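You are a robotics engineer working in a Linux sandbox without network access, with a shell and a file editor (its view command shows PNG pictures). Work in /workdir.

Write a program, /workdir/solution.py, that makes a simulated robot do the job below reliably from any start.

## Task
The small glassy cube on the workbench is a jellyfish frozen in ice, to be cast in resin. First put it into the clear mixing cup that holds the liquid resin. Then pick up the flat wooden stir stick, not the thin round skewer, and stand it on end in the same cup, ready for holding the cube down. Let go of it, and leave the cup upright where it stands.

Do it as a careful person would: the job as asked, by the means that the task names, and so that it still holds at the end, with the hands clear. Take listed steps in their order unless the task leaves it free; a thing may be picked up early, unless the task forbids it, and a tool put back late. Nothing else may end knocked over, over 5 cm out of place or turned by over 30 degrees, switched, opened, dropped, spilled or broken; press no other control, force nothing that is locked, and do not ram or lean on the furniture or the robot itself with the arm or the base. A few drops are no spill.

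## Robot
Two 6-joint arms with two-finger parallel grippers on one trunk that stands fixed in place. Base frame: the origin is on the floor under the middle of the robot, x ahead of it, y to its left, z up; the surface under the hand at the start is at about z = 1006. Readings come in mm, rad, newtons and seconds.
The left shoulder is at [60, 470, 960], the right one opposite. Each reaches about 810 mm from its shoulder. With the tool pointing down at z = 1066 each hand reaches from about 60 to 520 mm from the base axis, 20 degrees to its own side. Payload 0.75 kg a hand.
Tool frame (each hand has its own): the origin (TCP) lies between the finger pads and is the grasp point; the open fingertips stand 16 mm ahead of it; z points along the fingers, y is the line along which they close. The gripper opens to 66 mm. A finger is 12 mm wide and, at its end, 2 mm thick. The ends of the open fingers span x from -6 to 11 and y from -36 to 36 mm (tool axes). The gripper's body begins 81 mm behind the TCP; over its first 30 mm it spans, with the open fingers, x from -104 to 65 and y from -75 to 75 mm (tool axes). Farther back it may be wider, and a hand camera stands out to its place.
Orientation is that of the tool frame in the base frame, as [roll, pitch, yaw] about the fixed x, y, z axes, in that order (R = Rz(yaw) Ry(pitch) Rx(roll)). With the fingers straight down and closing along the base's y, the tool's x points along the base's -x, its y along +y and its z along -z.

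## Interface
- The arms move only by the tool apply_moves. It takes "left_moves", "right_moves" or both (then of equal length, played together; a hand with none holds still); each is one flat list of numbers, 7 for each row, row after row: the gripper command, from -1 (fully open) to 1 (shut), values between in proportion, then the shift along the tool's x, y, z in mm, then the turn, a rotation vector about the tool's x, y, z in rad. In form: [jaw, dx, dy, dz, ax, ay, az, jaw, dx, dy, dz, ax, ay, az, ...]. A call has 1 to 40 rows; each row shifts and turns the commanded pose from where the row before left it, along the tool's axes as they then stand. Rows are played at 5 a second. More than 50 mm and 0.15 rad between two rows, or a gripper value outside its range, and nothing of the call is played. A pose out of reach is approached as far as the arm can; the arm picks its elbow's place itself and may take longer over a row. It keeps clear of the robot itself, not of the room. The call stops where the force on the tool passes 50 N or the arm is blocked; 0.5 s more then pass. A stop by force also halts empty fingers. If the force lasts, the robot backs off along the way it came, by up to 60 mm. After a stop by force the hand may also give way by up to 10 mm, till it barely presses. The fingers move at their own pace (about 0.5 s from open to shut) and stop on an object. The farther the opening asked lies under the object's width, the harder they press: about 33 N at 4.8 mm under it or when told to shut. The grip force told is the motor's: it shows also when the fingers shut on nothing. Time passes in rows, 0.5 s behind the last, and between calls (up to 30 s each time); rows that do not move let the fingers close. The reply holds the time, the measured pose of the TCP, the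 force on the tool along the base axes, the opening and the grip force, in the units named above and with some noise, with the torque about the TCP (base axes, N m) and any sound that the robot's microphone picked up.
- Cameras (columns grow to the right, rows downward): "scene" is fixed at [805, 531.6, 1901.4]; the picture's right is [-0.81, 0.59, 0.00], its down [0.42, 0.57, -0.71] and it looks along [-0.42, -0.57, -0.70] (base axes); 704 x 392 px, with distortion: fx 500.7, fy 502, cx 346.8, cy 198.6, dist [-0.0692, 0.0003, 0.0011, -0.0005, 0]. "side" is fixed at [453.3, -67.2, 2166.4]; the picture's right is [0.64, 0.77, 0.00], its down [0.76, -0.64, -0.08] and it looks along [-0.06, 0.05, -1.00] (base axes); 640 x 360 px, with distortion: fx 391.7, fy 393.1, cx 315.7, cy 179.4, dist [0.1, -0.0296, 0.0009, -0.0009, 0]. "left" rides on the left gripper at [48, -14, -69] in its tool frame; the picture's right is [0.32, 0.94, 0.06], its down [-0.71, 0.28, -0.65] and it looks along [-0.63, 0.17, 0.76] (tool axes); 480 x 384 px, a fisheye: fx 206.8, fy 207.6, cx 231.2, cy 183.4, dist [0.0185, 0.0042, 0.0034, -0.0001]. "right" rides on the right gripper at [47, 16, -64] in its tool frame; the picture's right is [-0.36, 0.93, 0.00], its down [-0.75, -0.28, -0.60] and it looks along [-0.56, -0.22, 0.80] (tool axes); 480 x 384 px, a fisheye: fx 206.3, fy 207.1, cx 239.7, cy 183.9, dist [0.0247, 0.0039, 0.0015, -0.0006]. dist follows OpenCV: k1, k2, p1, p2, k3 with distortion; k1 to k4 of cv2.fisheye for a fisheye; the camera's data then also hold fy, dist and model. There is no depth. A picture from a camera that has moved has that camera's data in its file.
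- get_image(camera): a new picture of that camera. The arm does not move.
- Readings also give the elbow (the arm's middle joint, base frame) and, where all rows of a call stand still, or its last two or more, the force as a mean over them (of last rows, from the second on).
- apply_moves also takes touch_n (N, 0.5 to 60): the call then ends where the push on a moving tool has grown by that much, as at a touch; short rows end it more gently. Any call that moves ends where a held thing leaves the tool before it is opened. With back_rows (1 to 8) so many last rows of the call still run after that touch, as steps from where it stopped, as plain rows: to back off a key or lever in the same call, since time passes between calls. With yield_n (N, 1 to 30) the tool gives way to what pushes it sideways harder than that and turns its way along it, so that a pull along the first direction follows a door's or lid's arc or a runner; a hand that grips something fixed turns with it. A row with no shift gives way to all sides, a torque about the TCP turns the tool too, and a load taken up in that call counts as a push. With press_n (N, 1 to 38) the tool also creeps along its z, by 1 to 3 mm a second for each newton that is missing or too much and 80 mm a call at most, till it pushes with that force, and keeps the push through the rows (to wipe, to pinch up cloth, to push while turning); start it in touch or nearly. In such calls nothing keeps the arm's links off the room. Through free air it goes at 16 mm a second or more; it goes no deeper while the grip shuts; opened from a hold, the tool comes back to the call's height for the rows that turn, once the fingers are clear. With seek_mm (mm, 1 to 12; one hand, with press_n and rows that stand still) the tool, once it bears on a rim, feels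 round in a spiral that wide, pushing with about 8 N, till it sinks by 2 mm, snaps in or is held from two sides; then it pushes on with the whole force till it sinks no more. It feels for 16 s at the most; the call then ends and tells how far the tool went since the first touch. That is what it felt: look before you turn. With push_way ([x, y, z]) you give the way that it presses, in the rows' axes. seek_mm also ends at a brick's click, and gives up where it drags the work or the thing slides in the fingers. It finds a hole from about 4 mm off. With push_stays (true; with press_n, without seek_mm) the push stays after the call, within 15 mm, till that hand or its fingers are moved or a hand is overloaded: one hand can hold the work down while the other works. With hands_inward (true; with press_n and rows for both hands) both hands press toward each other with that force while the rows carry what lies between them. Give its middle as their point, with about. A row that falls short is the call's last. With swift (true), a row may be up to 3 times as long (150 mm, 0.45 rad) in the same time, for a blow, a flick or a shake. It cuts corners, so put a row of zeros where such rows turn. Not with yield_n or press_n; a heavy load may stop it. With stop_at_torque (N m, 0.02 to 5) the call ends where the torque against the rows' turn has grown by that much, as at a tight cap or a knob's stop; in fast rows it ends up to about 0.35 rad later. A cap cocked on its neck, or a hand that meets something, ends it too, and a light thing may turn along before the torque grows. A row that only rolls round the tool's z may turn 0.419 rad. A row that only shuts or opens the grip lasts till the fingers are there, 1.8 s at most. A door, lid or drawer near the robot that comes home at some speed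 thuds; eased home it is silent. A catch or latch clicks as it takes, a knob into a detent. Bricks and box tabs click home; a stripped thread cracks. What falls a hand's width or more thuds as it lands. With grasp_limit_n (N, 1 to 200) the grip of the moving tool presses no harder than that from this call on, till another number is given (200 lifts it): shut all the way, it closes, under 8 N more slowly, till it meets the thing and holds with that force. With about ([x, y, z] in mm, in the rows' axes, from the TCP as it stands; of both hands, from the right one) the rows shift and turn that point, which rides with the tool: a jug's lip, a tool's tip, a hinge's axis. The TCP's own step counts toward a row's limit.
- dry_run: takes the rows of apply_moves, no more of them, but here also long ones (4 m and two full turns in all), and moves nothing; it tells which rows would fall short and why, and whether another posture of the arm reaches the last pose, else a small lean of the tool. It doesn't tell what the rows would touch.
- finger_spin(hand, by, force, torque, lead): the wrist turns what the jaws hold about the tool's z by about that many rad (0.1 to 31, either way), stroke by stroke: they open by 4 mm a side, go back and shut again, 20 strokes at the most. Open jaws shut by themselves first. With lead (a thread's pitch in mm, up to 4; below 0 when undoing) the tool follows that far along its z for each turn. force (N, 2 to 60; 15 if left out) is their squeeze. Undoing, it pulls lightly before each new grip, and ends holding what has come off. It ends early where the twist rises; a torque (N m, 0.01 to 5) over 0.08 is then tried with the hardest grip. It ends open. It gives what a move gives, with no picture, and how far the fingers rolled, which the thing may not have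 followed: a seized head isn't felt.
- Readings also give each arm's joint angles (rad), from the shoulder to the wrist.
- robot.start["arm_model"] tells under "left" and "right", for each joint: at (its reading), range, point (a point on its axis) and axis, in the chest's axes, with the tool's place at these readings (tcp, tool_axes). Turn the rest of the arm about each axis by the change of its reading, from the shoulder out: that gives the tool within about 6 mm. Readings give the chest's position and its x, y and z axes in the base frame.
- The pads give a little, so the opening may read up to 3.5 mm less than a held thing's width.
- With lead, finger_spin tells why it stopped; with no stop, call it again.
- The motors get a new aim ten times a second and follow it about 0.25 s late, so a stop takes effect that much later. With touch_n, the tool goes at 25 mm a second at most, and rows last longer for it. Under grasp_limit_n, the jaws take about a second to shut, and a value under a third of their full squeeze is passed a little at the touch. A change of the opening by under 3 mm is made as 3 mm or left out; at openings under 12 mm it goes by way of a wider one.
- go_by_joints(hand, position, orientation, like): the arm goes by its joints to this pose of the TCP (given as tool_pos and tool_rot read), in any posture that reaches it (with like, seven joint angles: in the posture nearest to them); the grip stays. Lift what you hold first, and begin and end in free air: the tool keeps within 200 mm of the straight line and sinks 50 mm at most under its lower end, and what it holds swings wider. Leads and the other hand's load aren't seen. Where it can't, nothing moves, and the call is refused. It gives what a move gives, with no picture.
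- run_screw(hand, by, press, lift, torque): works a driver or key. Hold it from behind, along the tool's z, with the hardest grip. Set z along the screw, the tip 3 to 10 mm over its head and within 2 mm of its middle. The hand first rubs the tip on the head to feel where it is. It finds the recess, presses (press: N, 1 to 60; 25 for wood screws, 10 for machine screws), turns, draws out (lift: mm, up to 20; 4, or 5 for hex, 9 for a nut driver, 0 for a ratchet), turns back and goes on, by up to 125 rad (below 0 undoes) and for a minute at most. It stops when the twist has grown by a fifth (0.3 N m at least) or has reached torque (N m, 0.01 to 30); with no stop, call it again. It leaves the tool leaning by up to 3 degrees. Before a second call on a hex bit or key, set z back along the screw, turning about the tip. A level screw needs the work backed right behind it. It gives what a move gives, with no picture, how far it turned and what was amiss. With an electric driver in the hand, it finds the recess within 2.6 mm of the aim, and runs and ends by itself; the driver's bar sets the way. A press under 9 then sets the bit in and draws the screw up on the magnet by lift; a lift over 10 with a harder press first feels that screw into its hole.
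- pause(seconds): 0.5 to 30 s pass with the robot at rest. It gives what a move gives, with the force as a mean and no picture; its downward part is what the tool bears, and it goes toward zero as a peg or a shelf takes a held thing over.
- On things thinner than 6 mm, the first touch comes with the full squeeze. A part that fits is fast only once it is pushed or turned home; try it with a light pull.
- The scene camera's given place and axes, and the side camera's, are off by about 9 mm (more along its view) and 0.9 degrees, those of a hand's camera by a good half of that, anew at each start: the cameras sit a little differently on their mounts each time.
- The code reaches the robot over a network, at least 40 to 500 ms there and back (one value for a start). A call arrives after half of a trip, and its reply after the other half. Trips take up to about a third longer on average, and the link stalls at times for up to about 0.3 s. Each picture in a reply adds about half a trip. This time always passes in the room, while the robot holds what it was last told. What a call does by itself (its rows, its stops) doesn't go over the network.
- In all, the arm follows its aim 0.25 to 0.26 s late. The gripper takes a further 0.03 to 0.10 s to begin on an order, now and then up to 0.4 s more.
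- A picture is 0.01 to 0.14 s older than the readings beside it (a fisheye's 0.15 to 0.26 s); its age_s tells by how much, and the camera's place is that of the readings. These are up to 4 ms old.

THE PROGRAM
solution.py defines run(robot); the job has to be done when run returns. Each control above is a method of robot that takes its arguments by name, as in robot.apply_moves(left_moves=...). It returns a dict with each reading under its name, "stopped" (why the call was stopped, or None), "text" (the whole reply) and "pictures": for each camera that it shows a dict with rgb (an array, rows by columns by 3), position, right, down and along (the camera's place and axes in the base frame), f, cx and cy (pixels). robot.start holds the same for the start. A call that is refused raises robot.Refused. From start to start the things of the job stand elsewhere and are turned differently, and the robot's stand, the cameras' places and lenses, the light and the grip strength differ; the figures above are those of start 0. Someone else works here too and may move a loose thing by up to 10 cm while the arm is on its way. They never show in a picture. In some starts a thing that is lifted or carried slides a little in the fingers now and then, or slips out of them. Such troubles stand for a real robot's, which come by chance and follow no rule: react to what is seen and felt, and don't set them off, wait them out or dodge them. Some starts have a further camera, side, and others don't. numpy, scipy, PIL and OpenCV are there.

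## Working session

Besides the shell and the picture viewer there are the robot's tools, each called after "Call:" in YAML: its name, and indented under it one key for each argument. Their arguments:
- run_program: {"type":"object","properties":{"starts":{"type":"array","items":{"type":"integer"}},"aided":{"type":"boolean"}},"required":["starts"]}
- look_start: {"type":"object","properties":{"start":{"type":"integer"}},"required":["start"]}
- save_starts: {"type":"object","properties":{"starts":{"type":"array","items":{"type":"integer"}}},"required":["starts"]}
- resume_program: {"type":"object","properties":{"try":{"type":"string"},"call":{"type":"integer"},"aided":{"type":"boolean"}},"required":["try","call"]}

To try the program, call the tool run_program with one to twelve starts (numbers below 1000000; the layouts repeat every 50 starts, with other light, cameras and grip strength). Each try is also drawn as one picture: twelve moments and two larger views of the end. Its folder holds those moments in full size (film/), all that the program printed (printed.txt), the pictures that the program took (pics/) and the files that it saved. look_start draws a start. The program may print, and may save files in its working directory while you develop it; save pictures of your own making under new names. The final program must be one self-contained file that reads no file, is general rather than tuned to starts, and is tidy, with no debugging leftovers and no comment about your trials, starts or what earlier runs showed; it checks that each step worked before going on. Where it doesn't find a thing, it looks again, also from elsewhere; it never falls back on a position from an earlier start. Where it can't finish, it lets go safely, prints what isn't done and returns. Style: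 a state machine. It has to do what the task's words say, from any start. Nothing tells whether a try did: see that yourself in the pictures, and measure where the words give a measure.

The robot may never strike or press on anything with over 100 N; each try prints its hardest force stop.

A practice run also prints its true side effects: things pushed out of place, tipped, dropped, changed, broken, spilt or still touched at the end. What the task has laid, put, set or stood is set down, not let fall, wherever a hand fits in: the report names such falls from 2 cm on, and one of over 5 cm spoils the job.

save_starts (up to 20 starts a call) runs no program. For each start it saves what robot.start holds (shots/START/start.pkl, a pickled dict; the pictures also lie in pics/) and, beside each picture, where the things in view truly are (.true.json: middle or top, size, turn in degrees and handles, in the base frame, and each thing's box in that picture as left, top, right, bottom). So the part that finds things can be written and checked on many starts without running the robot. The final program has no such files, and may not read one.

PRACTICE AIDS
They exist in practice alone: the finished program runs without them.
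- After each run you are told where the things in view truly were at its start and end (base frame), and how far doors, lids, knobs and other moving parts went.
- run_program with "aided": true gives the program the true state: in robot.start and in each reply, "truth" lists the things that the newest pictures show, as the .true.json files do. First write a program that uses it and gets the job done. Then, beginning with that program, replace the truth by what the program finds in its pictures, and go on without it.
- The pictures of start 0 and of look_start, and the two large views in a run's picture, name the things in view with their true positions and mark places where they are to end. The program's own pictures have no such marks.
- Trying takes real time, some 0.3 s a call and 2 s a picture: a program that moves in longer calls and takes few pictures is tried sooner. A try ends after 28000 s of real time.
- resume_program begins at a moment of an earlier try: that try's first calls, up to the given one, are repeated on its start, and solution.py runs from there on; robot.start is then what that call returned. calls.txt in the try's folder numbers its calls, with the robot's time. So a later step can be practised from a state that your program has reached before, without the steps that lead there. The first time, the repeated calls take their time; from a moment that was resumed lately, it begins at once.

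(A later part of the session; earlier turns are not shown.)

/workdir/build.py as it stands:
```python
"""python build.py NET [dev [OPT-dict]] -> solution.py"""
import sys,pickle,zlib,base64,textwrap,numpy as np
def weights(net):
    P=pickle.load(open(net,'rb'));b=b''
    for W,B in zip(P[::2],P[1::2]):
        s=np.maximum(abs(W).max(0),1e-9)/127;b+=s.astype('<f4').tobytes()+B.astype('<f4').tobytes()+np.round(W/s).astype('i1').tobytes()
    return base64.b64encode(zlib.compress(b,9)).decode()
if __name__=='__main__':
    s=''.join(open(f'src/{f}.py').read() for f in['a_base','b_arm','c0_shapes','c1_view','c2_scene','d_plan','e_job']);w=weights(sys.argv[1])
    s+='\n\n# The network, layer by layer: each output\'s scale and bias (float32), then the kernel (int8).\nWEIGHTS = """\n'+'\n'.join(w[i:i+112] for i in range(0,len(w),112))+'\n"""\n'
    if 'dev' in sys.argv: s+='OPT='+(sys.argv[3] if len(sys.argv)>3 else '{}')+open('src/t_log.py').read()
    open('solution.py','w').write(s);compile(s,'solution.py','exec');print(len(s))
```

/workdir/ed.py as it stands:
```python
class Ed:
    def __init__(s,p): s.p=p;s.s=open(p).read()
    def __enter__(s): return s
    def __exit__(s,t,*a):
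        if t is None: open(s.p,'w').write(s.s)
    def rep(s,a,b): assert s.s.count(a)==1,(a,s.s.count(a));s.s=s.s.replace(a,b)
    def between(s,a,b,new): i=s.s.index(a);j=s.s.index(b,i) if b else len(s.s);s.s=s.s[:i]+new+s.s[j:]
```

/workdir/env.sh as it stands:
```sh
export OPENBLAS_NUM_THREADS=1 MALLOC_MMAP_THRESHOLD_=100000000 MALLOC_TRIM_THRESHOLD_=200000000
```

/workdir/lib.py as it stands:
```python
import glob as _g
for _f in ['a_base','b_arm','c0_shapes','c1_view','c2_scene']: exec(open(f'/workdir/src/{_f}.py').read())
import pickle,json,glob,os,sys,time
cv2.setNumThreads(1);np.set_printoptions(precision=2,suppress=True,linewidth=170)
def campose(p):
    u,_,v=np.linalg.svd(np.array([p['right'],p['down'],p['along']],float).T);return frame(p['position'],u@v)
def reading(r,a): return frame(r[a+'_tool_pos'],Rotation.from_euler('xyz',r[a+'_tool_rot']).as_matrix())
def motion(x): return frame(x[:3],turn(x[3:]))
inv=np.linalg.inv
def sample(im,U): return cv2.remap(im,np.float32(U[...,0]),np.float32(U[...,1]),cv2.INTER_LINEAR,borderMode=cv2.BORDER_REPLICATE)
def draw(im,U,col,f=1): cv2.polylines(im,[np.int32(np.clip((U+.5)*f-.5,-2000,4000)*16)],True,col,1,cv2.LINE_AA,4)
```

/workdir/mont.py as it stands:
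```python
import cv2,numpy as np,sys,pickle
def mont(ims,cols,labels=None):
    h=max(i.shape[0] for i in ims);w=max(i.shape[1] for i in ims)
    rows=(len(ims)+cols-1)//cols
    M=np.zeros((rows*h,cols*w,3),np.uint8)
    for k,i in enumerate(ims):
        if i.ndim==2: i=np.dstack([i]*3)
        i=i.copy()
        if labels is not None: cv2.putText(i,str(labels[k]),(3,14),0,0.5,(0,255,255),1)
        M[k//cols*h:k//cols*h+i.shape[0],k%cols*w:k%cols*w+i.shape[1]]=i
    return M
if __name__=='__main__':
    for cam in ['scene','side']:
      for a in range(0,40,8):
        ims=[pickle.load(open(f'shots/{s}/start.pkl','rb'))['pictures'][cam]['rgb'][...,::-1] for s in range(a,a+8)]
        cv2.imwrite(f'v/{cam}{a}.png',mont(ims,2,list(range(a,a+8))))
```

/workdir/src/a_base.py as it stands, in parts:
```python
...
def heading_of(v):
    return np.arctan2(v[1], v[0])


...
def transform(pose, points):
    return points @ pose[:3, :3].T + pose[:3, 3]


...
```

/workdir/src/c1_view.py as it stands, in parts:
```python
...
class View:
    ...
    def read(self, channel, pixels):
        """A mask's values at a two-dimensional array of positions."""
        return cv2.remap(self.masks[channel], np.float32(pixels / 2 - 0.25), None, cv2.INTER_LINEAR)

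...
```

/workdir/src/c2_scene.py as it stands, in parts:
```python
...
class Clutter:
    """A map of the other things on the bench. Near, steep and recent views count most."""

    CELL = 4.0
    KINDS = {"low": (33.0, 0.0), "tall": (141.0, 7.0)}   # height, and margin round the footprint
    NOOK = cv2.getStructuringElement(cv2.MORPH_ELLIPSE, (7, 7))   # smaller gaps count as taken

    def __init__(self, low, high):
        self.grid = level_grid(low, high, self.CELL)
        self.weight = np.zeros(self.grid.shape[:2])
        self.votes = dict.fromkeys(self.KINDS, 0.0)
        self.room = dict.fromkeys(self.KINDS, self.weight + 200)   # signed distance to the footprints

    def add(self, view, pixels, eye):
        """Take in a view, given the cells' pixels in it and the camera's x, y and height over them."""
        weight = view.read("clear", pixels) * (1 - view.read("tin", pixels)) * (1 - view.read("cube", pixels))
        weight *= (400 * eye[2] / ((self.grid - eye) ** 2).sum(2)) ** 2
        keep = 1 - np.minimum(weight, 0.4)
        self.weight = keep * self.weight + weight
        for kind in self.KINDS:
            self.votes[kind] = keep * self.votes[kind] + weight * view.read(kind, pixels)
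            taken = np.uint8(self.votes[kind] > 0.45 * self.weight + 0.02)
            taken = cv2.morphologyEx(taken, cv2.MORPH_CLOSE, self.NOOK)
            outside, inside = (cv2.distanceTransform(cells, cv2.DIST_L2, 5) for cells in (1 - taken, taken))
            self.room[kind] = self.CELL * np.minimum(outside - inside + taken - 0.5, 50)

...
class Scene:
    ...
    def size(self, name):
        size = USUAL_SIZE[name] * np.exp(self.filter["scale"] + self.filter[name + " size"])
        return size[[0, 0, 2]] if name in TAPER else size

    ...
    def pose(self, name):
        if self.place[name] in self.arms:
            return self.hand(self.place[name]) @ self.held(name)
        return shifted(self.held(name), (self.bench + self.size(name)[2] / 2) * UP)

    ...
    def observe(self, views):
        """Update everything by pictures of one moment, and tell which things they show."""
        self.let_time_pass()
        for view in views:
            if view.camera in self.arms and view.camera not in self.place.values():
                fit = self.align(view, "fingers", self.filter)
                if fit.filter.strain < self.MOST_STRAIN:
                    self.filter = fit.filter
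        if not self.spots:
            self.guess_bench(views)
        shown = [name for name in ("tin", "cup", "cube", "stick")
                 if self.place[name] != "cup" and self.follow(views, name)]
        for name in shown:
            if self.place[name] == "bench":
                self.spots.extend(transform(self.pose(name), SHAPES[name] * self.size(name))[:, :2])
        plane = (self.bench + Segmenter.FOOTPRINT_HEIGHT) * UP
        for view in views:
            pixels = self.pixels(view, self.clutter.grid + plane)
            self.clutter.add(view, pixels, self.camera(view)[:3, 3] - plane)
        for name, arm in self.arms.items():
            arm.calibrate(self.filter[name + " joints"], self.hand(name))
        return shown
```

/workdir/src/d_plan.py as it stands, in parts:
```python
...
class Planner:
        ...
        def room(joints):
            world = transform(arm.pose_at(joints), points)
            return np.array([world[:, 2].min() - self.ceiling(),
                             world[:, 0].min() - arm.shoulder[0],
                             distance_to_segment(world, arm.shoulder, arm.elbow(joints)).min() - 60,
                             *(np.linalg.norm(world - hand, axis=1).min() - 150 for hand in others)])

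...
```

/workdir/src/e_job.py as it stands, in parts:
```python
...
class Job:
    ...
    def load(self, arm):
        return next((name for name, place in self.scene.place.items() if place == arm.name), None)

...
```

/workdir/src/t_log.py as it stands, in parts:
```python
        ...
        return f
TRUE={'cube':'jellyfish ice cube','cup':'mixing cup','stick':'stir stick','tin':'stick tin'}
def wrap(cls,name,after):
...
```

View /workdir/v/a.png

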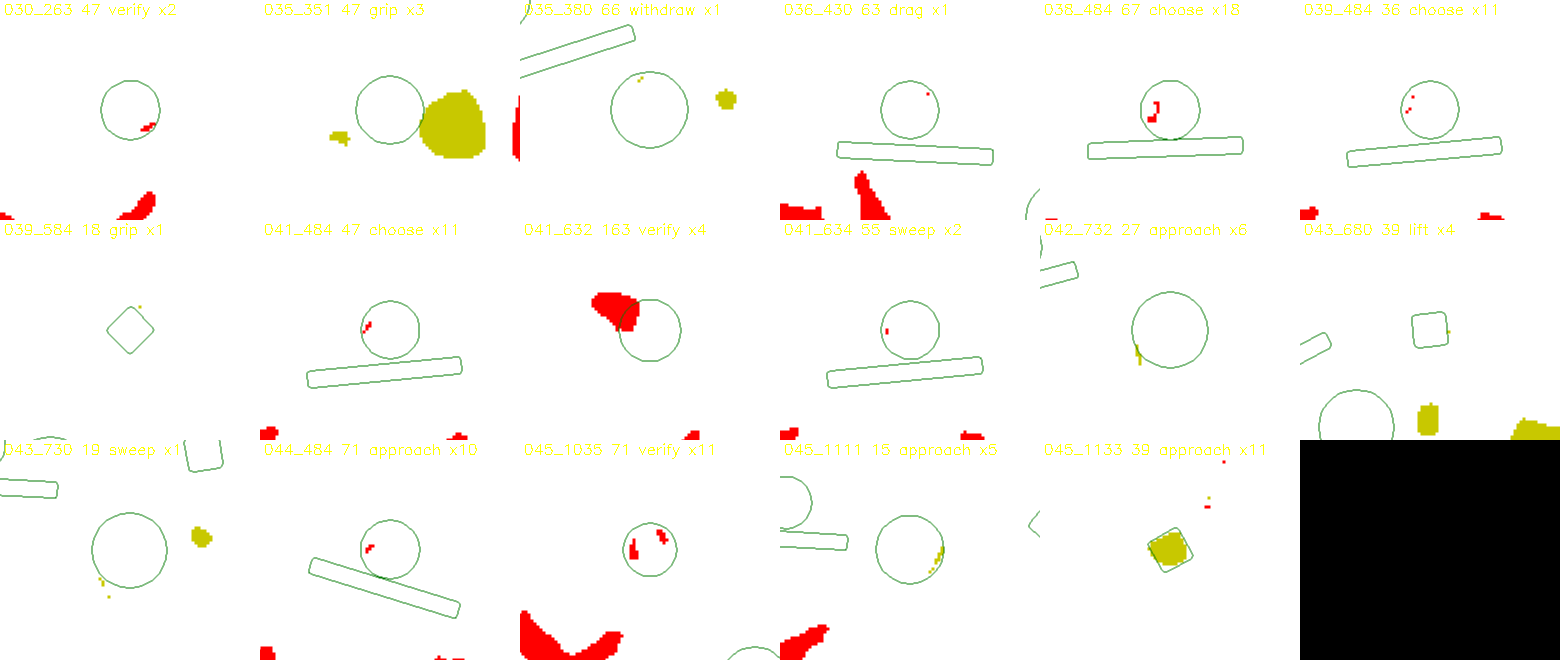

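```bash
cd /workdir && . ./env.sh && python - <<'E'
from ed import Ed
with Ed('src/c2_scene.py') as e:
    e.rep('''    NOOK = cv2.getStructuringElement(cv2.MORPH_ELLIPSE, (7, 7))   # smaller gaps count as taken
''','''    NOOK = cv2.getStructuringElement(cv2.MORPH_ELLIPSE, (7, 7))   # smaller gaps count as taken
    SPECK = 8   # cells; a patch no larger than this is noise
''')
    e.rep('''    def add(self, view, pixels, eye):
''','''    def vacate(self, middle, radius):
        """One of the job's own things stands here, so nothing else does."""
        self.weight[np.linalg.norm((self.grid - middle)[..., :2], axis=2) < radius] = 500.0

    def add(self, view, pixels, eye):
''')
    e.rep('''            taken = cv2.morphologyEx(taken, cv2.MORPH_CLOSE, self.NOOK)
''','''            _, patches = cv2.connectedComponents(cv2.morphologyEx(taken, cv2.MORPH_CLOSE, self.NOOK))
            taken = np.uint8((patches > 0) & (np.bincount(patches.flat)[patches] > self.SPECK))
''')
    e.rep('''                self.spots.extend(transform(self.pose(name), SHAPES[name] * self.size(name))[:, :2])
''','''                self.spots.extend(transform(self.pose(name), SHAPES[name] * self.size(name))[:, :2])
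                if name != "stick":   # other things may reach over it
                    self.clutter.vacate(self.pose(name)[:3, 3], self.size(name)[0] / 2 + 6)
''')
E
python - <<'E'
import glob,re,collections
C=collections.Counter();
for f in sorted(glob.glob('runs/0[34]*/out.txt')):
    t=open(f).read()
    if 'INJECTED' in t or 'put the cube' not in t: continue
    a=t[:t.find('\nLIFT')]
    g=a[a.find('\nGRIP'):]
    tilt=int(re.findall(r"'tilt', (\d+)",a)[-1]);C[tilt]+=1
    if a.count('APPROACH')>1 or g.count('look')>1 or 'cube:M' in g: print(f,tilt,a.count('APPROACH'),g.count('look'),g.count('cube:M'))
print(sorted(C.items()))
for f in sorted(glob.glob('runs/0[34]*/out.txt')):
    t=open(f).read()
    if 'INJECTED' in t or 'put the cube' not in t: continue
    s=' '.join(w[:3] for w in re.findall(r'^([A-Z_]{4,}) \d+ t',t,re.M)).replace('SUR WIT ','').replace('CHO APP GRI LIF CAR INS RET','X').replace(' TID','')
    C[s]+=1
    if C[s]<3: print(f,s)
print(*[(k,v) for k,v in C.items() if isinstance(k,str)],sep='\n')
E
```

```text
runs/031_start4408/out.txt 25 1 1 1
runs/031_start777760/out.txt 25 1 1 1
runs/031_start845607/out.txt 25 1 1 1
runs/031_start90004/out.txt 21 1 1 1
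runs/035_start382/out.txt 21 1 1 1
runs/036_start430/out.txt 21 1 1 1
runs/036_start432/out.txt 30 1 1 1
runs/036_start434/out.txt 25 1 1 1
runs/037_start430/out.txt 21 1 1 1
runs/037_start434/out.txt 21 1 1 1
runs/038_start480/out.txt 25 1 1 1
runs/038_start482/out.txt 25 1 1 1
runs/038_start484/out.txt 25 1 1 1
runs/038_start530/out.txt 25 1 1 1
runs/038_start580/out.txt 25 1 1 1
runs/038_start582/out.txt 25 1 1 1
runs/038_start584/out.txt 21 1 1 1
runs/039_start584/out.txt 34 1 1 1
runs/039_start630/out.txt 21 1 1 1
runs/039_start632/out.txt 21 1 1 1
runs/039_start684/out.txt 25 1 1 1
runs/040_start632/out.txt 16 1 1 1
runs/040_start682/out.txt 25 1 1 1
runs/040_start732/out.txt 25 1 1 1
runs/041_start484/out.txt 25 1 1 1
runs/041_start680/out.txt 25 1 3 2
runs/041_start684/out.txt 25 1 1 1
runs/041_start734/out.txt 25 1 1 1
runs/044_start484/out.txt 25 1 1 1
runs/044_start584/out.txt 21 1 1 1
runs/044_start632/out.txt 16 1 1 1
runs/044_start684/out.txt 25 1 1 1
runs/045_start1031/out.txt 30 1 1 1
runs/045_start1035/out.txt 53 1 1 1
runs/045_start1133/out.txt 48 3 7 5
runs/045_start832/out.txt 25 1 1 1
[(16, 3), (21, 23), (25, 44), (30, 2), (34, 1), (48, 1), (53, 2)]
runs/031_start1000/out.txt X VER X WAT CHO WIT
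runs/031_start123459/out.txt X VER X WAT CHO WIT
runs/031_start4408/out.txt X VER CHO APP GRI REC X WAT CHO WIT
runs/035_start364/out.txt WIT X VER X WAT CHO WIT
runs/035_start382/out.txt WIT X VER CHO SWE X WAT CHO WIT
runs/035_start386/out.txt WIT X VER X WAT CHO WIT
runs/036_start430/out.txt WIT X VER CHO DRA X WAT CHO WIT
runs/036_start432/out.txt WIT X VER CHO DRA X WAT CHO WIT
runs/036_start434/out.txt WIT X VER CHO DRA CHO DRA CHO DRA CHO DRA CHO DRA CHO DRA CHO DRA X WAT CHO WIT
runs/037_start430/out.txt X VER CHO DRA CHO DRA X WAT CHO WIT
runs/037_start432/out.txt X VER CHO DRA CHO DRA CHO DRA CHO DRA CHO DRA CHO DRA CHO DRA CHO DRA CHO DRA CHO DRA CHO DRA CHO DRA CHO DRA CHO WIT
runs/037_start434/out.txt X VER CHO DRA X WAT CHO WIT
runs/038_start480/out.txt X VER CHO SWE X WAT CHO WIT
runs/038_start482/out.txt X VER CHO SWE X WAT CHO WIT
runs/038_start484/out.txt X VER CHO SWE CHO SWE X WAT CHO WIT
runs/038_start534/out.txt X VER CHO SWE CHO APP GRI LIF REC X WAT CHO WIT
runs/038_start584/out.txt X VER CHO SWE CHO SWE X WAT CHO WIT
runs/039_start484/out.txt X VER CHO SWE CHO APP GRI REC CHO SWE X WAT CHO WIT
runs/040_start730/out.txt X VER CHO SWE X WAT CHO SEA CHO WIT
runs/041_start584/out.txt X VER CHO SWE CHO APP GRI LIF REC X WAT CHO WIT
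runs/041_start632/out.txt X VER CHO SWE CHO SWE REC CHO SWE CHO SWE X WAT CHO WIT
runs/041_start732/out.txt X VER CHO SWE CHO SWE CHO SWE X WAT CHO WIT
runs/041_start782/out.txt X VER CHO SWE CHO SWE REC CHO SWE REC CHO SWE X WAT CHO WIT
runs/045_start1008/out.txt X VER CHO APP X WAT CHO WIT
runs/045_start1023/out.txt CHO APP GRI LIF SET X VER X WAT CHO WIT
runs/045_start1133/out.txt CHO APP CHO APP GRI X VER X WAT CHO WIT
runs/045_start682/out.txt X VER CHO SWE CHO SWE X WAT CHO SWE CHO WIT
runs/045_start732/out.txt X VER CHO SWE X WAT CHO SWE CHO WIT
runs/045_start832/out.txt X VER CHO SWE CHO SWE X WAT CHO SWE CHO WIT
runs/045_start882/out.txt X VER CHO SWE X WAT CHO SWE CHO WIT
('X VER X WAT CHO WIT', 14)
('X VER CHO APP GRI REC X WAT CHO WIT', 1)
('WIT X VER X WAT CHO WIT', 2)
('WIT X VER CHO SWE X WAT CHO WIT', 1)
('WIT X VER CHO DRA X WAT CHO WIT', 2)
('WIT X VER CHO DRA CHO DRA CHO DRA CHO DRA CHO DRA CHO DRA CHO DRA X WAT CHO WIT', 1)
('X VER CHO DRA CHO DRA X WAT CHO WIT', 1)
('X VER CHO DRA CHO DRA CHO DRA CHO DRA CHO DRA CHO DRA CHO DRA CHO DRA CHO DRA CHO DRA CHO DRA CHO DRA CHO DRA CHO WIT', 1)
('X VER CHO DRA X WAT CHO WIT', 1)
('X VER CHO SWE X WAT CHO WIT', 31)
('X VER CHO SWE CHO SWE X WAT CHO WIT', 5)
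('X VER CHO SWE CHO APP GRI LIF REC X WAT CHO WIT', 2)
('X VER CHO SWE CHO APP GRI REC CHO SWE X WAT CHO WIT', 1)
('X VER CHO SWE X WAT CHO SEA CHO WIT', 1)
('X VER CHO SWE CHO SWE REC CHO SWE CHO SWE X WAT CHO WIT', 1)
('X VER CHO SWE CHO SWE CHO SWE X WAT CHO WIT', 1)
('X VER CHO SWE CHO SWE REC CHO SWE REC CHO SWE X WAT CHO WIT', 1)
('X VER CHO APP X WAT CHO WIT', 1)
('CHO APP GRI LIF SET X VER X WAT CHO WIT', 1)
('CHO APP CHO APP GRI X VER X WAT CHO WIT', 1)
('X VER CHO SWE CHO SWE X WAT CHO SWE CHO WIT', 2)
('X VER CHO SWE X WAT CHO SWE CHO WIT', 4)
```

```bash
cd /workdir && . ./env.sh && sed -n '1,/^INSERT/p' runs/045_start1035/out.txt | cut -c1-200; sed -n '/^VERIFY/,/^INSERT/p' runs/045_start1008/out.txt | cut -c1-200; cat > /tmp/t3.py <<'E'
from lib import *
R=[]
for f in sorted(glob.glob('runs/0[34]*/log.pkl')):
    t=open(f.replace('log.pkl','out.txt')).read()
    if 'INJECTED' in t or 'put the cube' not in t or int(f[5:8])<38: continue
    L=pickle.load(open(f,'rb'));cur={};last=None
    for l in L:
        for t in l['truth'] or []: cur[t['name']]=t
        e=l.get('est')
        if e and e['place']['cube']=='bench' and 'jellyfish ice cube' in cur:
            t=cur['jellyfish ice cube'];T=e['pose']['cube'];v=np.r_[T[:3,3]-t['centre'],(np.degrees(heading_of(T[:,0]))-t['yaw']+45)%90-45]
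            if l['tag']=='grip': R.append(np.r_[last[3],v[3],(v-last)[:3]]);break
            last=v
R=np.array(R);print(len(R),R.std(0),abs(R).max(0));print(np.sort(abs(R[:,0])).round());print(np.sort(abs(R[:,1])).round())
E
python - < /tmp/t3.py
```

```text
SURVEY 0 t 0.0 cpu 0.4
WITHDRAW 0 t 0.0 cpu 0.4
    in cup cube 0.2 bench 3.74
    in cup stick 0.21 bench 3.91
    look 9 7 cube:D+8887[-5.9 -1.6  1.1] cup:D+9988[-6.2 -2.5  1.1] stick:D+8854[-7.1 -4.5  0.9] tin:D+9889
CHOOSE 9 t 12.7 cpu 2.7
    grasp ('right', 42, 'tilt', 53, array([414. , 188.7, 851.7]), 'changed', None, 'tip', array([ -11.6,  -59.1, -715.6]), 'skew', -15.0)
APPROACH 9 t 12.7 cpu 4.0
    look 17 11 cube:+8.8.[-2.2 -1.4 -1.1] cup:+99..[-2.9 -3.  -0.7] stick:+881.[-4.3 -5.  -1.3] tin:+988.[-4.7 -2.8 -1.8]
    grasp ('right', 43, 'tilt', 53, array([417.6, 188.9, 849.6]), 'changed', 7.1, 'tip', array([-109.2,    9.1,  -83.7]), 'skew', 1.2)
    look 23 15 cube:+8.89[-1.7 -1.4 -1.3] cup:+99..[-2.9 -2.8 -1. ] stick:+884.[-4.4 -4.9 -1.6] tin:+988.[-5.  -2.4 -2.3]
    grasp ('right', 41, 'tilt', 53, array([418. , 188.9, 849.4]), 'changed', 1.6, 'tip', array([-67.5,   0.3, -51.7]), 'skew', 0.6)
    look 30 19 cube:+8.89[-1.3 -1.8 -1.4] cup:+99..[-3.5 -2.8 -1.4] stick:M+884.[-4.8 -4.7 -2. ] tin:+987.[-5.4 -2.1 -2.7]
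    grasp ('right', 37, 'tilt', 53, array([418.4, 188.5, 849.3]), 'changed', 0.7, 'tip', array([-29. ,   0.4, -21.6]), 'skew', -0.0)
GRIP 30 t 37.0 cpu 10.2
    look 40 23 cube:M+8.89[-1.1 -1.5 -2.6] cup:+997.[-3.1 -2.9 -2.5] stick:+880.[-4.4 -4.9 -3.1] tin:+986.[-5.2 -2.3 -3.7]
    grasp ('right', 37, 'tilt', 53, array([418.5, 188.8, 848.2]), 'changed', 1.9, 'tip', array([-3.6,  0.8, -2.3]), 'skew', 0.4)
    shut 42.2 1.1
LIFT 45 t 54.0 cpu 12.0
    look 61 27 cube:+5.88[-1.6 -2.5 -1.9] held[11.5  0.1 14.9] pitch 54 cup:+99..[-3.  -2.8 -1.5] stick:+885.[-4.4 -4.9 -2.2] tin:+988.[-5.  -2.4 -2.8]
    delivery (30, [25, 19], 'off', 378)
CARRY 61 t 65.9 cpu 13.0
    look 67 31 cube:+6.38[-3.3 -1.8 -0.4] held[10.3  0.3 15.7] pitch 52 cup:+9.89[-3.  -2.4 -1.1] stick:+885.[-4.3 -4.7 -1.6] tin:+9.8.[-4.6 -2.4 -2.1]
    delivery (31, [25, 19], 'off', 13)
    look 74 35 cube:+5.28[-3.1 -2.1  0.6] held[ 9.5  0.2 14. ] pitch 46 cup:+9.89[-2.9 -2.3 -1.6] stick:+875.[-4.3 -4.6 -2.1] tin:+9.8.[-4.5 -2.3 -2.5]
    delivery (34, [22, 19], 'off', 6)
INSERT 74 t 76.2 cpu 15.2
VERIFY 70 t 82.4 cpu 18.2
    in cup cube 3.66 bench 1.01
    look 75 39 cube:D+ cup:+9989[-2.1 -5.6  0.4] stick:+876.[-1.2 -4.6  1. ] tin:+989.[-1.2 -5.  -0.4]
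CHOOSE 75 t 83.5 cpu 18.9
    grasp ('right', 28, 'tilt', 30, array([ 468.4, -303.3,  880.8]), 'changed', None, 'tip', array([ -93. ,  181.5, -308.3]), 'skew', -30.4)
APPROACH 75 t 83.5 cpu 19.5
    look 83 43 cup:+9999[-1.9 -6.2  1.3] stick:+8758[-0.9 -4.9  2. ] tin:+9889[-0.6 -5.5  0.7]
    grasp ('right', 32, 'tilt', 30, array([ 468.2, -307.5,  881.8]), 'changed', 4.4, 'tip', array([ -82.9,    1.3, -139.5]), 'skew', -0.3)
    look 89 47 cup:+9998[-1.8 -6.5  1. ] stick:+7759[-0.7 -5.   1.6] tin:+9889[-0.3 -6.1  0.3]
    grasp ('right', 39, 'tilt', 30, array([ 468.5, -307.6,  881.3]), 'changed', 0.6, 'tip', array([-41.9,  -0. , -70. ]), 'skew', -0.0)
    look 96 51 cup:+9998[-1.8 -6.7  1. ] stick:+8759[-0.5 -5.3  1.6] tin:+988.[-0.1 -6.3  0.5]
    grasp ('right', 61, 'tilt', 11, array([ 490.6, -139.6,  880.4]), 'changed', 483.4, 'tip', array([-168.1,   -0.3,    5.7]), 'skew', 0.1)
CHOOSE 96 t 103.7 cpu 23.1
    grasp ('right', 31, 'tilt', 11, array([ 490.6, -139.6,  880.4]), 'changed', None, 'tip', array([-168.1,   -0.3,    5.7]), 'skew', 0.1)
APPROACH 96 t 103.7 cpu 23.7
    sidestep [ -2.  -14.9   0. ] [ 0.   0.  -2.3] gap 1.9 12.8
    look 107 55 cup:+999.[-0.3 -6.5  1.4] stick:+8758[ 0.7 -5.7  1.9] tin:+9689[ 0.8 -6.   0.9]
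    grasp ('right', 30, 'tilt', 11, array([ 491.7, -139.8,  880.8]), 'changed', 1.3, 'tip', array([ -31.5,    1.6, -162.7]), 'skew', 1.9)
    look 113 59 cup:+999.[ 0.1 -6.4  1.3] stick:+8759[ 0.9 -5.8  1.7] tin:+9789[ 1.1 -5.5  0.7]
    grasp ('right', 35, 'tilt', 11, array([ 491.3, -144.9,  880.5]), 'changed', 5.1, 'tip', array([-10.6,  -1.8, -76.1]), 'skew', 0.8)
    look 119 63 cup:+999.[ 0.3 -6.7  1.5] stick:+8759[ 1.4 -7.   1.9] tin:M+8689[ 1.8 -6.   0.8]
    grasp ('right', 35, 'tilt', 11, array([ 492. , -146.2,  880.7]), 'changed', 1.8, 'tip', array([ -3.1,  -1.4, -28. ]), 'skew', 0.2)
GRIP 119 t 129.0 cpu 27.3
    touched [ 0.8  0.6 -2.6] 4.3
    look 139 67 cup:+999.[ 0.2 -6.6  1. ] stick:+7739[ 0.9 -5.9  1.3] tin:+868.[ 1.5 -5.3  0.1]
    grasp ('right', 35, 'tilt', 11, array([ 491.3, -144.9,  880.1]), 'changed', 2.0, 'tip', array([-1.8,  2.9,  1.3]), 'skew', -0.4)
    touched [-0.1 -0.4 -0.8] -5.9
    look 157 71 cup:+999.[ 0.1 -6.6  1. ] stick:+7739[ 1.  -5.8  1.2] tin:+868.[ 1.4 -5.3  0. ]
    grasp ('right', 34, 'tilt', 11, array([ 491.5, -144.8,  880.1]), 'changed', 0.4, 'tip', array([-0.8, -0.2,  0.8]), 'skew', -0.2)
    shut 21.8 3.4
LIFT 162 t 170.0 cpu 29.7
    sidestep [0. 0. 0.] [-0.   0.  -4.6] gap -3.6 2.6
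    sidestep [ 4.9 -1.1  0. ] [0. 0. 0.] gap 2.8 7.7
    sidestep [ 4.9 -1.   0. ] [-0.  -0.   2.3] gap 9.7 16.5
    look 177 75 cup:+999.[ 0.2 -6.6  0.7] stick:+7859[ 1.4 -6.1  1.1] held[-66.9   0.1  29.3] pitch -12 tin:+7175[ 1.5 -6.9 -0.3]
    delivery (13, [84, 84, 84, 84, 84, 84], 'off', 372)
CARRY 177 t 185.8 cpu 31.2
    look 183 79 cup:+9999[ 0.3 -6.9  0.6] stick:+6.29[ 2.  -5.6  0.5] held[-67.1   0.   29.4] pitch -12 tin:+8.83[ 1.4 -6.8 -0.2]
    delivery (11, [84, 84, 84, 84, 84, 84], 'off', 236)
    look 190 83 cup:+9999[ 0.8 -6.6  0.6] stick:+6559[ 0.9 -6.1  0.5] held[-69.2  -0.   29.7] pitch -12 tin:+9.8.[ 1.6 -6.6 -0.1]
    delivery (8, [84, 84, 84, 84, 84, 84], 'off', 4)
INSERT 190 t 197.0 cpu 33.3
55 [0.8  3.99 0.57 0.73 0.43] [ 2.86 26.21  2.55  3.57  1.31]
[0. 0. 0. 0. 0. 0. 0. 0. 0. 0. 0. 0. 0. 0. 0. 0. 0. 0. 0. 0. 0. 0. 0. 0. 0. 0. 0. 0. 0. 0. 0. 0. 0. 0. 0. 0. 1. 1. 1. 1. 1. 1. 1. 1. 1. 1. 1. 1. 1. 2. 2. 2. 2. 3. 3.]
[ 0.  0.  0.  0.  0.  0.  0.  0.  0.  0.  0.  0.  0.  0.  0.  0.  0.  0.  0.  0.  0.  0.  0.  0.  0.  0.  0.  0.  0.  0.  0.  0.  0.  0.  1.  1.  1.  1.  1.  1.  1.  1.
  2.  2.  2.  2.  2.  2.  2.  2.  3.  5.  5. 12. 26.]
```

```bash
cd /workdir && . ./env.sh && python build.py nets/r3.pkl dev "dict(noside=.3)" && python - <<'E'
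from lib import *
C=Clutter(np.array([120,-870]),np.array([910,870]));C.vacate(np.array([300,0,900.]),30)
class V:
    def read(s,c,p): 
        a=np.zeros(C.weight.shape)
        if c=='clear': a+=1
        if c=='tall': a[40:50,210:225]=1;a[100:102,100:102]=1;a[150:160,100:110]=1
        return a
t=time.time();C.add(V(),None,np.array([300,0,400.]));print(time.time()-t,(C.room['tall']<0).sum(),(C.room['low']<0).sum(),C.room['low'].min())
E
```

```text
344429
0.005190849304199219 113 0 200.0
```

Call:
run_program:
  starts: [1133,2000,2001,2002,2003,2004,2005,2006,2007,2009,2010,2012]
  aided: true

```text
start 1133: the program ran to its end; ended at 225 s after 192 calls; force stops 0; side effects: none; picture: runs/046_start1133/film.png
truly, at the start (base frame, mm): jellyfish ice cube middle [299.0, 271.0, 899.0], turned 117.0 degrees; mixing cup middle [338.0, -27.0, 945.0], turned -82.0 degrees; stir stick middle [325.0, -220.0, 881.0], turned -111.0 degrees; sanding block middle [319.0, -523.0, 892.0], turned -61.0 degrees; sanding block middle [321.0, -400.0, 892.0], turned -54.0 degrees; hard felt polishing block middle [452.0, -475.0, 894.0], turned -106.0 degrees; stick tin middle [274.0, -213.0, 936.0], turned -76.0 degrees; tongs middle [505.0, -243.0, 894.0], turned 31.0 degrees; vacuum chamber lid middle [626.0, -749.0, 1040.0], turned to -0.0 degrees (shut 0.0, open 105.0); bamboo skewer middle [470.0, -161.0, 881.0], turned -9.0 degrees
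truly, at the end (base frame, mm): jellyfish ice cube middle [352.0, -21.0, 956.0], turned 116.0 degrees; mixing cup middle [338.0, -27.0, 945.0], turned -82.0 degrees; stir stick middle [311.0, -43.0, 982.0], turned -109.0 degrees; stick tin middle [264.0, -208.0, 936.0], turned -77.0 degrees; sanding block middle [321.0, -400.0, 892.0], turned -54.0 degrees; sanding block middle [319.0, -523.0, 892.0], turned -61.0 degrees; hard felt polishing block middle [452.0, -475.0, 894.0], turned -106.0 degrees; tongs middle [505.0, -243.0, 894.0], turned 31.0 degrees; bamboo skewer middle [471.0, -162.0, 881.0], turned -9.0 degrees
truly, parts that move: vacuum chamber lid turns from 0 (shut) to 105 (open) degrees: -0 at the start, -0 to -0 on the way, -0 at the end; kitchen scale tare button slides from 0 (shut) to 2 (open) mm: -0 at the start, -0 to -0 on the way, -0 at the end
Done: put the cube into the cup
Done: stand the stir stick in the cup

start 2000: the program ran to its end; ended at 263 s after 237 calls; force stops 0; side effects: none; picture: runs/046_start2000/film.png
truly, at the start (base frame, mm): jellyfish ice cube middle [408.0, 140.0, 1026.0], turned -10.0 degrees; mixing cup middle [580.0, 105.0, 1072.0], turned 33.0 degrees; stir stick middle [590.0, -217.0, 1008.0], turned -98.0 degrees; kitchen scale tare button middle [597.0, 448.0, 1026.0], slid to -0.0 (shut 0.0, open 2.0); sanding block middle [622.0, -528.0, 1021.0], turned -129.0 degrees; stick tin middle [536.0, -208.0, 1063.0], turned -116.0 degrees; measuring beaker middle [566.0, 717.0, 1043.0], turned -79.0 degrees; sanding block middle [649.0, -367.0, 1021.0], turned -60.0 degrees; ice cube mould middle [630.0, 642.0, 1033.0], turned -59.0 degrees; kitchen scale middle [703.0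, 452.0, 1015.0], turned -120.0 degrees
truly, at the end (base frame, mm): mixing cup middle [579.0, 105.0, 1072.0], turned 33.0 degrees; stir stick middle [551.0, 95.0, 1109.0], turned 161.0 degrees; blue dye bottle cap middle [674.0, 164.0, 1110.0], turned -115.0 degrees; blue dye bottle middle [674.0, 164.0, 1060.0], turned -115.0 degrees; stick tin middle [536.0, -208.0, 1063.0], turned -116.0 degrees; spare mixing cup middle [718.0, 255.0, 1077.0], turned -52.0 degrees; bamboo skewer middle [713.0, -110.0, 1008.0], turned -58.0 degrees; kitchen scale tare button middle [597.0, 448.0, 1026.0], slid to -0.0 (shut 0.0, open 2.0)
truly, parts that move: kitchen scale tare button slides from 0 (shut) to 2 (open) mm: -0 at the start, -0 to -0 on the way, -0 at the end
Done: put the cube into the cup
Done: stand the stir stick in the cup

start 2001: the program ran to its end; ended at 674 s after 656 calls; force stops 0; side effects: none; picture: runs/046_start2001/film.png
truly, at the start (base frame, mm): jellyfish ice cube middle [440.0, 158.0, 931.0], turned -31.0 degrees; mixing cup middle [604.0, -2.0, 973.0], turned 135.0 degrees; stir stick middle [600.0, -241.0, 915.0], turned -108.0 degrees; kitchen scale tare button middle [542.0, 373.0, 932.0], slid to -0.0 (shut 0.0, open 2.0); sanding block middle [610.0, -381.0, 927.0], turned -94.0 degrees; sanding block middle [621.0, -532.0, 927.0], turned -121.0 degrees; stick tin middle [547.0, -227.0, 965.0], turned -79.0 degrees; kitchen scale middle [633.0, 403.0, 922.0], turned -104.0 degrees; vent valve middle [543.0, -795.0, 1070.0], turned to 0.0 degrees (shut 0.0, open 90.0); ice cube mould middle [646.0, 574.0, 940.0], turned -70.0 degrees; vacuum chamber lid middle [649.0, -700.0, 1080.0], turned to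 -0.0 degrees (shut 0.0, open 105.0)
truly, at the end (base frame, mm): jellyfish ice cube middle [612.0, -1.0, 991.0], turned -86.0 degrees; mixing cup middle [604.0, -2.0, 973.0], turned 135.0 degrees; stir stick middle [578.0, -6.0, 1006.0], turned -135.0 degrees; kitchen scale tare button middle [542.0, 373.0, 932.0], slid to -0.0 (shut 0.0, open 2.0); stick tin middle [547.0, -227.0, 965.0], turned -79.0 degrees
truly, parts that move: kitchen scale tare button slides from 0 (shut) to 2 (open) mm: -0 at the start, -0 to -0 on the way, -0 at the end; vent valve turns from 0 (shut) to 90 (open) degrees: 0 at the start, 0 to 0 on the way, 0 at the end; vacuum chamber lid turns from 0 (shut) to 105 (open) degrees: -0 at the start, -0 to -0 on the way, -0 at the end; curing box drawer slides from 0 (shut) to 117 (open) mm: 0 at the start, 0 to 0 on the way, 0 at the end; curing box start button slides from 0 (shut) to 2 (open) mm: -0 at the start, -0 to -0 on the way, -0 at the end
Done: put the cube into the cup
Done: stand the stir stick in the cup

start 2002: the program ran to its end; ended at 409 s after 322 calls; force stops 0; side effects: none; picture: runs/046_start2002/film.png
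truly, at the start (base frame, mm): jellyfish ice cube middle [455.0, 163.0, 839.0], turned 94.0 degrees; mixing cup middle [569.0, 64.0, 880.0], turned 73.0 degrees; stir stick middle [542.0, -205.0, 822.0], turned -101.0 degrees; stick tin middle [493.0, -190.0, 872.0], turned -65.0 degrees; blue dye bottle cap middle [619.0, 142.0, 904.0], turned -129.0 degrees; blue dye bottle middle [619.0, 142.0, 864.0], turned -129.0 degrees
truly, at the end (base frame, mm): jellyfish ice cube middle [576.0, 70.0, 898.0], turned 43.0 degrees; mixing cup middle [569.0, 64.0, 880.0], turned 73.0 degrees; stir stick middle [549.0, 46.0, 913.0], turned -177.0 degrees; stick tin middle [493.0, -190.0, 872.0], turned -65.0 degrees; sanding block middle [563.0, -344.0, 833.0], turned -117.0 degrees; sanding block middle [562.0, -468.0, 833.0], turned -136.0 degrees
truly, parts that move: kitchen scale tare button slides from 0 (shut) to 2 (open) mm: -0 at the start, -0 to -0 on the way, -0 at the end; curing box drawer slides from 0 (shut) to 118 (open) mm: 0 at the start, 0 to 0 on the way, 0 at the end
Done: put the cube into the cup
Done: stand the stir stick in the cup

start 2003: the program ran to its end; ended at 183 s after 189 calls; force stops 0; side effects: none; picture: runs/046_start2003/film.png
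truly, at the start (base frame, mm): jellyfish ice cube middle [550.0, 49.0, 1006.0], turned 40.0 degrees; mixing cup middle [491.0, -140.0, 1051.0], turned -99.0 degrees; stir stick middle [475.0, -298.0, 988.0], turned -97.0 degrees; stick tin middle [424.0, -297.0, 1043.0], turned -90.0 degrees; sanding block middle [498.0, -446.0, 1001.0], turned -97.0 degrees; sanding block middle [480.0, -609.0, 1001.0], turned -88.0 degrees; hard felt polishing block middle [562.0, -557.0, 1003.0], turned -71.0 degrees; tongs middle [618.0, -358.0, 1001.0], turned -58.0 degrees; bamboo skewer middle [616.0, -245.0, 988.0], turned -23.0 degrees
truly, at the end (base frame, mm): jellyfish ice cube middle [503.0, -140.0, 1063.0], turned 36.0 degrees; mixing cup middle [491.0, -140.0, 1051.0], turned -99.0 degrees; stir stick middle [457.0, -132.0, 1090.0], turned 163.0 degrees; stick tin middle [422.0, -297.0, 1043.0], turned -90.0 degrees; sanding block middle [498.0, -446.0, 1001.0], turned -97.0 degrees; sanding block middle [480.0, -609.0, 1001.0], turned -88.0 degrees; tongs middle [618.0, -358.0, 1001.0], turned -58.0 degrees
truly, parts that move: kitchen scale tare button slides from 0 (shut) to 2 (open) mm: -0 at the start, -0 to -0 on the way, -0 at the end
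Done: put the cube into the cup
Done: stand the stir stick in the cup

start 2004: the program ran to its end; ended at 233 s after 188 calls; force stops 0; side effects: none; picture: runs/046_start2004/film.png
truly, at the start (base frame, mm): jellyfish ice cube middle [348.0, 191.0, 893.0], turned 43.0 degrees; mixing cup middle [457.0, 103.0, 939.0], turned -100.0 degrees; stir stick middle [450.0, -95.0, 875.0], turned -107.0 degrees; sanding block middle [447.0, -439.0, 886.0], turned -55.0 degrees; hard felt polishing block middle [546.0, -395.0, 888.0], turned -86.0 degrees; vent valve middle [550.0, -722.0, 1025.0], turned to 0.0 degrees (shut 0.0, open 90.0); sanding block middle [510.0, -235.0, 886.0], turned -58.0 degrees; stick tin middle [382.0, -87.0, 931.0], turned -92.0 degrees; vacuum chamber lid middle [676.0, -625.0, 1035.0], turned to -0.0 degrees (shut 0.0, open 105.0)
truly, at the end (base frame, mm): jellyfish ice cube middle [467.0, 111.0, 949.0], turned 45.0 degrees; mixing cup middle [457.0, 103.0, 939.0], turned -100.0 degrees; stir stick middle [436.0, 80.0, 976.0], turned -176.0 degrees; sanding block middle [447.0, -439.0, 886.0], turned -55.0 degrees; stick tin middle [382.0, -87.0, 931.0], turned -92.0 degrees; sanding block middle [510.0, -235.0, 886.0], turned -58.0 degrees; hard felt polishing block middle [546.0, -395.0, 888.0], turned -86.0 degrees
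truly, parts that move: vent valve turns from 0 (shut) to 90 (open) degrees: 0 at the start, 0 to 0 on the way, 0 at the end; vacuum chamber lid turns from 0 (shut) to 105 (open) degrees: -0 at the start, -0 to -0 on the way, -0 at the end
Done: put the cube into the cup
Done: stand the stir stick in the cup

start 2005: the program ran to its end; ended at 206 s after 194 calls; force stops 0; side effects: none; picture: runs/046_start2005/film.png
truly, at the start (base frame, mm): jellyfish ice cube middle [410.0, 192.0, 929.0], turned 47.0 degrees; mixing cup middle [550.0, 116.0, 971.0], turned 47.0 degrees; stir stick middle [496.0, -158.0, 912.0], turned -178.0 degrees; kitchen scale tare button middle [607.0, 431.0, 929.0], slid to -0.0 (shut 0.0, open 2.0); ice cube mould middle [541.0, 687.0, 935.0], turned -46.0 degrees; measuring beaker middle [494.0, 750.0, 944.0], turned -94.0 degrees; sanding block middle [626.0, -366.0, 924.0], turned -36.0 degrees; spare mixing cup middle [640.0, 331.0, 974.0], turned -80.0 degrees; kitchen scale middle [649.0, 519.0, 919.0], turned -58.0 degrees; distilled water bottle cap middle [603.0, 800.0, 1100.0], turned -101.0 degrees
truly, at the end (base frame, mm): jellyfish ice cube middle [559.0, 125.0, 988.0], turned 55.0 degrees; mixing cup middle [550.0, 116.0, 971.0], turned 47.0 degrees; stir stick middle [534.0, 92.0, 1007.0], turned -163.0 degrees
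truly, parts that move: kitchen scale tare button slides from 0 (shut) to 2 (open) mm: -0 at the start, -0 to -0 on the way, -0 at the end
Done: put the cube into the cup
Done: stand the stir stick in the cup

start 2006: the program ran to its end; ended at 240 s after 188 calls; force stops 0; side effects: none; picture: runs/046_start2006/film.png
truly, at the start (base frame, mm): jellyfish ice cube middle [376.0, -123.0, 1036.0], turned 129.0 degrees; mixing cup middle [628.0, -209.0, 1083.0], turned 84.0 degrees; stir stick middle [456.0, -433.0, 1018.0], turned -98.0 degrees; stick tin middle [401.0, -413.0, 1074.0], turned -80.0 degrees; sanding block middle [536.0, -626.0, 1031.0], turned -113.0 degrees; sanding block middle [427.0, -746.0, 1031.0], turned -127.0 degrees; bamboo skewer middle [614.0, -350.0, 1018.0], turned -3.0 degrees; tongs middle [647.0, -515.0, 1031.0], turned 0.0 degrees; hard felt polishing block middle [610.0, -703.0, 1033.0], turned -123.0 degrees
truly, at the end (base frame, mm): jellyfish ice cube middle [642.0, -204.0, 1092.0], turned 109.0 degrees; mixing cup middle [628.0, -209.0, 1083.0], turned 84.0 degrees; stir stick middle [597.0, -219.0, 1123.0], turned -167.0 degrees; stick tin middle [401.0, -413.0, 1074.0], turned -80.0 degrees; bamboo skewer middle [614.0, -350.0, 1018.0], turned -3.0 degrees
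Done: put the cube into the cup
Done: stand the stir stick in the cup

start 2007: the program ran to its end; ended at 228 s after 185 calls; force stops 0; side effects: none; picture: runs/046_start2007/film.png
truly, at the start (base frame, mm): jellyfish ice cube middle [378.0, 176.0, 1000.0], turned 122.0 degrees; mixing cup middle [441.0, -11.0, 1046.0], turned -88.0 degrees; stir stick middle [466.0, -204.0, 982.0], turned -86.0 degrees; sanding block middle [494.0, -431.0, 994.0], turned -126.0 degrees; kitchen scale tare button middle [548.0, 471.0, 1000.0], slid to -0.0 (shut 0.0, open 2.0); stick tin middle [402.0, -211.0, 1038.0], turned -107.0 degrees; sanding block middle [551.0, -546.0, 994.0], turned -36.0 degrees; kitchen scale middle [641.0, 524.0, 989.0], turned -93.0 degrees; tongs middle [604.0, -236.0, 996.0], turned -53.0 degrees; hard felt polishing block middle [693.0, -452.0, 997.0], turned -119.0 degrees; ice cube mould middle [613.0, 724.0, 1006.0], turned -97.0 degrees; spare mixing cup middle [700.0, 349.0, 1049.0], turned -12.0 degrees; blue dye bottle cap middle [640.0, 191.0, 1093.0], turned -71.0 degrees
truly, at the end (base frame, mm): jellyfish ice cube middle [453.0, -3.0, 1055.0], turned -53.0 degrees; mixing cup middle [441.0, -11.0, 1046.0], turned -87.0 degrees; stir stick middle [415.0, -29.0, 1083.0], turned -131.0 degrees; stick tin middle [402.0, -211.0, 1038.0], turned -107.0 degrees; sanding block middle [494.0, -431.0, 994.0], turned -126.0 degrees; kitchen scale tare button middle [548.0, 471.0, 1000.0], slid to -0.0 (shut 0.0, open 2.0); blue dye bottle cap middle [640.0, 191.0, 1093.0], turned -71.0 degrees; sanding block middle [551.0, -546.0, 994.0], turned -36.0 degrees
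truly, parts that move: kitchen scale tare button slides from 0 (shut) to 2 (open) mm: -0 at the start, -0 to -0 on the way, -0 at the end
Done: put the cube into the cup
Done: stand the stir stick in the cup

start 2009: the program ran to its end; ended at 185 s after 189 calls; force stops 0; side effects: none; picture: runs/046_start2009/film.png
truly, at the start (base frame, mm): jellyfish ice cube middle [397.0, -201.0, 929.0], turned 114.0 degrees; mixing cup middle [716.0, -385.0, 975.0], turned -175.0 degrees; stir stick middle [430.0, -589.0, 911.0], turned 84.0 degrees
truly, at the end (base frame, mm): jellyfish ice cube middle [723.0, -378.0, 984.0], turned 74.0 degrees; mixing cup middle [716.0, -385.0, 975.0], turned -175.0 degrees; stir stick middle [685.0, -404.0, 1015.0], turned -149.0 degrees; stick tin middle [516.0, -608.0, 966.0], turned -51.0 degrees
truly, parts that move: kitchen scale tare button slides from 0 (shut) to 2 (open) mm: -0 at the start, -0 to -0 on the way, -0 at the end; dial turns from 0 (shut) to 355 (open) degrees: 0 at the start, 0 to 0 on the way, 0 at the end
Done: put the cube into the cup
Done: stand the stir stick in the cup

start 2010: the program ran to its end; ended at 221 s after 194 calls; force stops 0; side effects: none; picture: runs/046_start2010/film.png
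truly, at the start (base frame, mm): jellyfish ice cube middle [421.0, 173.0, 932.0], turned -122.0 degrees; mixing cup middle [437.0, -1.0, 978.0], turned -71.0 degrees; stir stick middle [451.0, -190.0, 914.0], turned -101.0 degrees; sanding block middle [480.0, -374.0, 926.0], turned -45.0 degrees; sanding block middle [552.0, -481.0, 926.0], turned -48.0 degrees; stick tin middle [383.0, -189.0, 970.0], turned -53.0 degrees; kitchen scale tare button middle [613.0, 526.0, 932.0], slid to -0.0 (shut 0.0, open 2.0); hard felt polishing block middle [641.0, -408.0, 928.0], turned -147.0 degrees; spare mixing cup middle [681.0, 348.0, 976.0], turned -27.0 degrees
truly, at the end (base frame, mm): jellyfish ice cube middle [450.0, 6.0, 988.0], turned -151.0 degrees; mixing cup middle [437.0, -1.0, 978.0], turned -71.0 degrees; stir stick middle [408.0, -12.0, 1015.0], turned -116.0 degrees; stick tin middle [383.0, -189.0, 970.0], turned -53.0 degrees; sanding block middle [480.0, -374.0, 926.0], turned -45.0 degrees; sanding block middle [552.0, -481.0, 926.0], turned -48.0 degrees
truly, parts that move: kitchen scale tare button slides from 0 (shut) to 2 (open) mm: -0 at the start, -0 to -0 on the way, -0 at the end
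Done: put the cube into the cup
Done: stand the stir stick in the cup

start 2012: the program ran to its end; ended at 215 s after 205 calls; force stops 0; side effects: none; picture: runs/046_start2012/film.png
truly, at the start (base frame, mm): jellyfish ice cube middle [504.0, 199.0, 833.0], turned -123.0 degrees; mixing cup middle [564.0, -66.0, 874.0], turned -16.0 degrees; stir stick middle [583.0, -241.0, 817.0], turned -96.0 degrees; stick tin middle [526.0, -251.0, 867.0], turned -69.0 degrees
truly, at the end (base frame, mm): jellyfish ice cube middle [576.0, -63.0, 892.0], turned -93.0 degrees; mixing cup middle [565.0, -66.0, 874.0], turned -15.0 degrees; stir stick middle [539.0, -66.0, 905.0], turned -171.0 degrees; stick tin middle [526.0, -251.0, 867.0], turned -69.0 degrees; kitchen scale tare button middle [581.0, 279.0, 833.0], slid to -0.0 (shut 0.0, open 2.0); measuring beaker middle [519.0, 569.0, 845.0], turned -7.0 degrees
truly, parts that move: kitchen scale tare button slides from 0 (shut) to 2 (open) mm: -0 at the start, -0 to -0 on the way, -0 at the end; resin pump slides from 0 (shut) to 25 (open) mm: -0 at the start, -0 to -0 on the way, -0 at the end; curing box drawer slides from 0 (shut) to 117 (open) mm: 0 at the start, 0 to 0 on the way, 0 at the end
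Done: put the cube into the cup
Done: stand the stir stick in the cup
```

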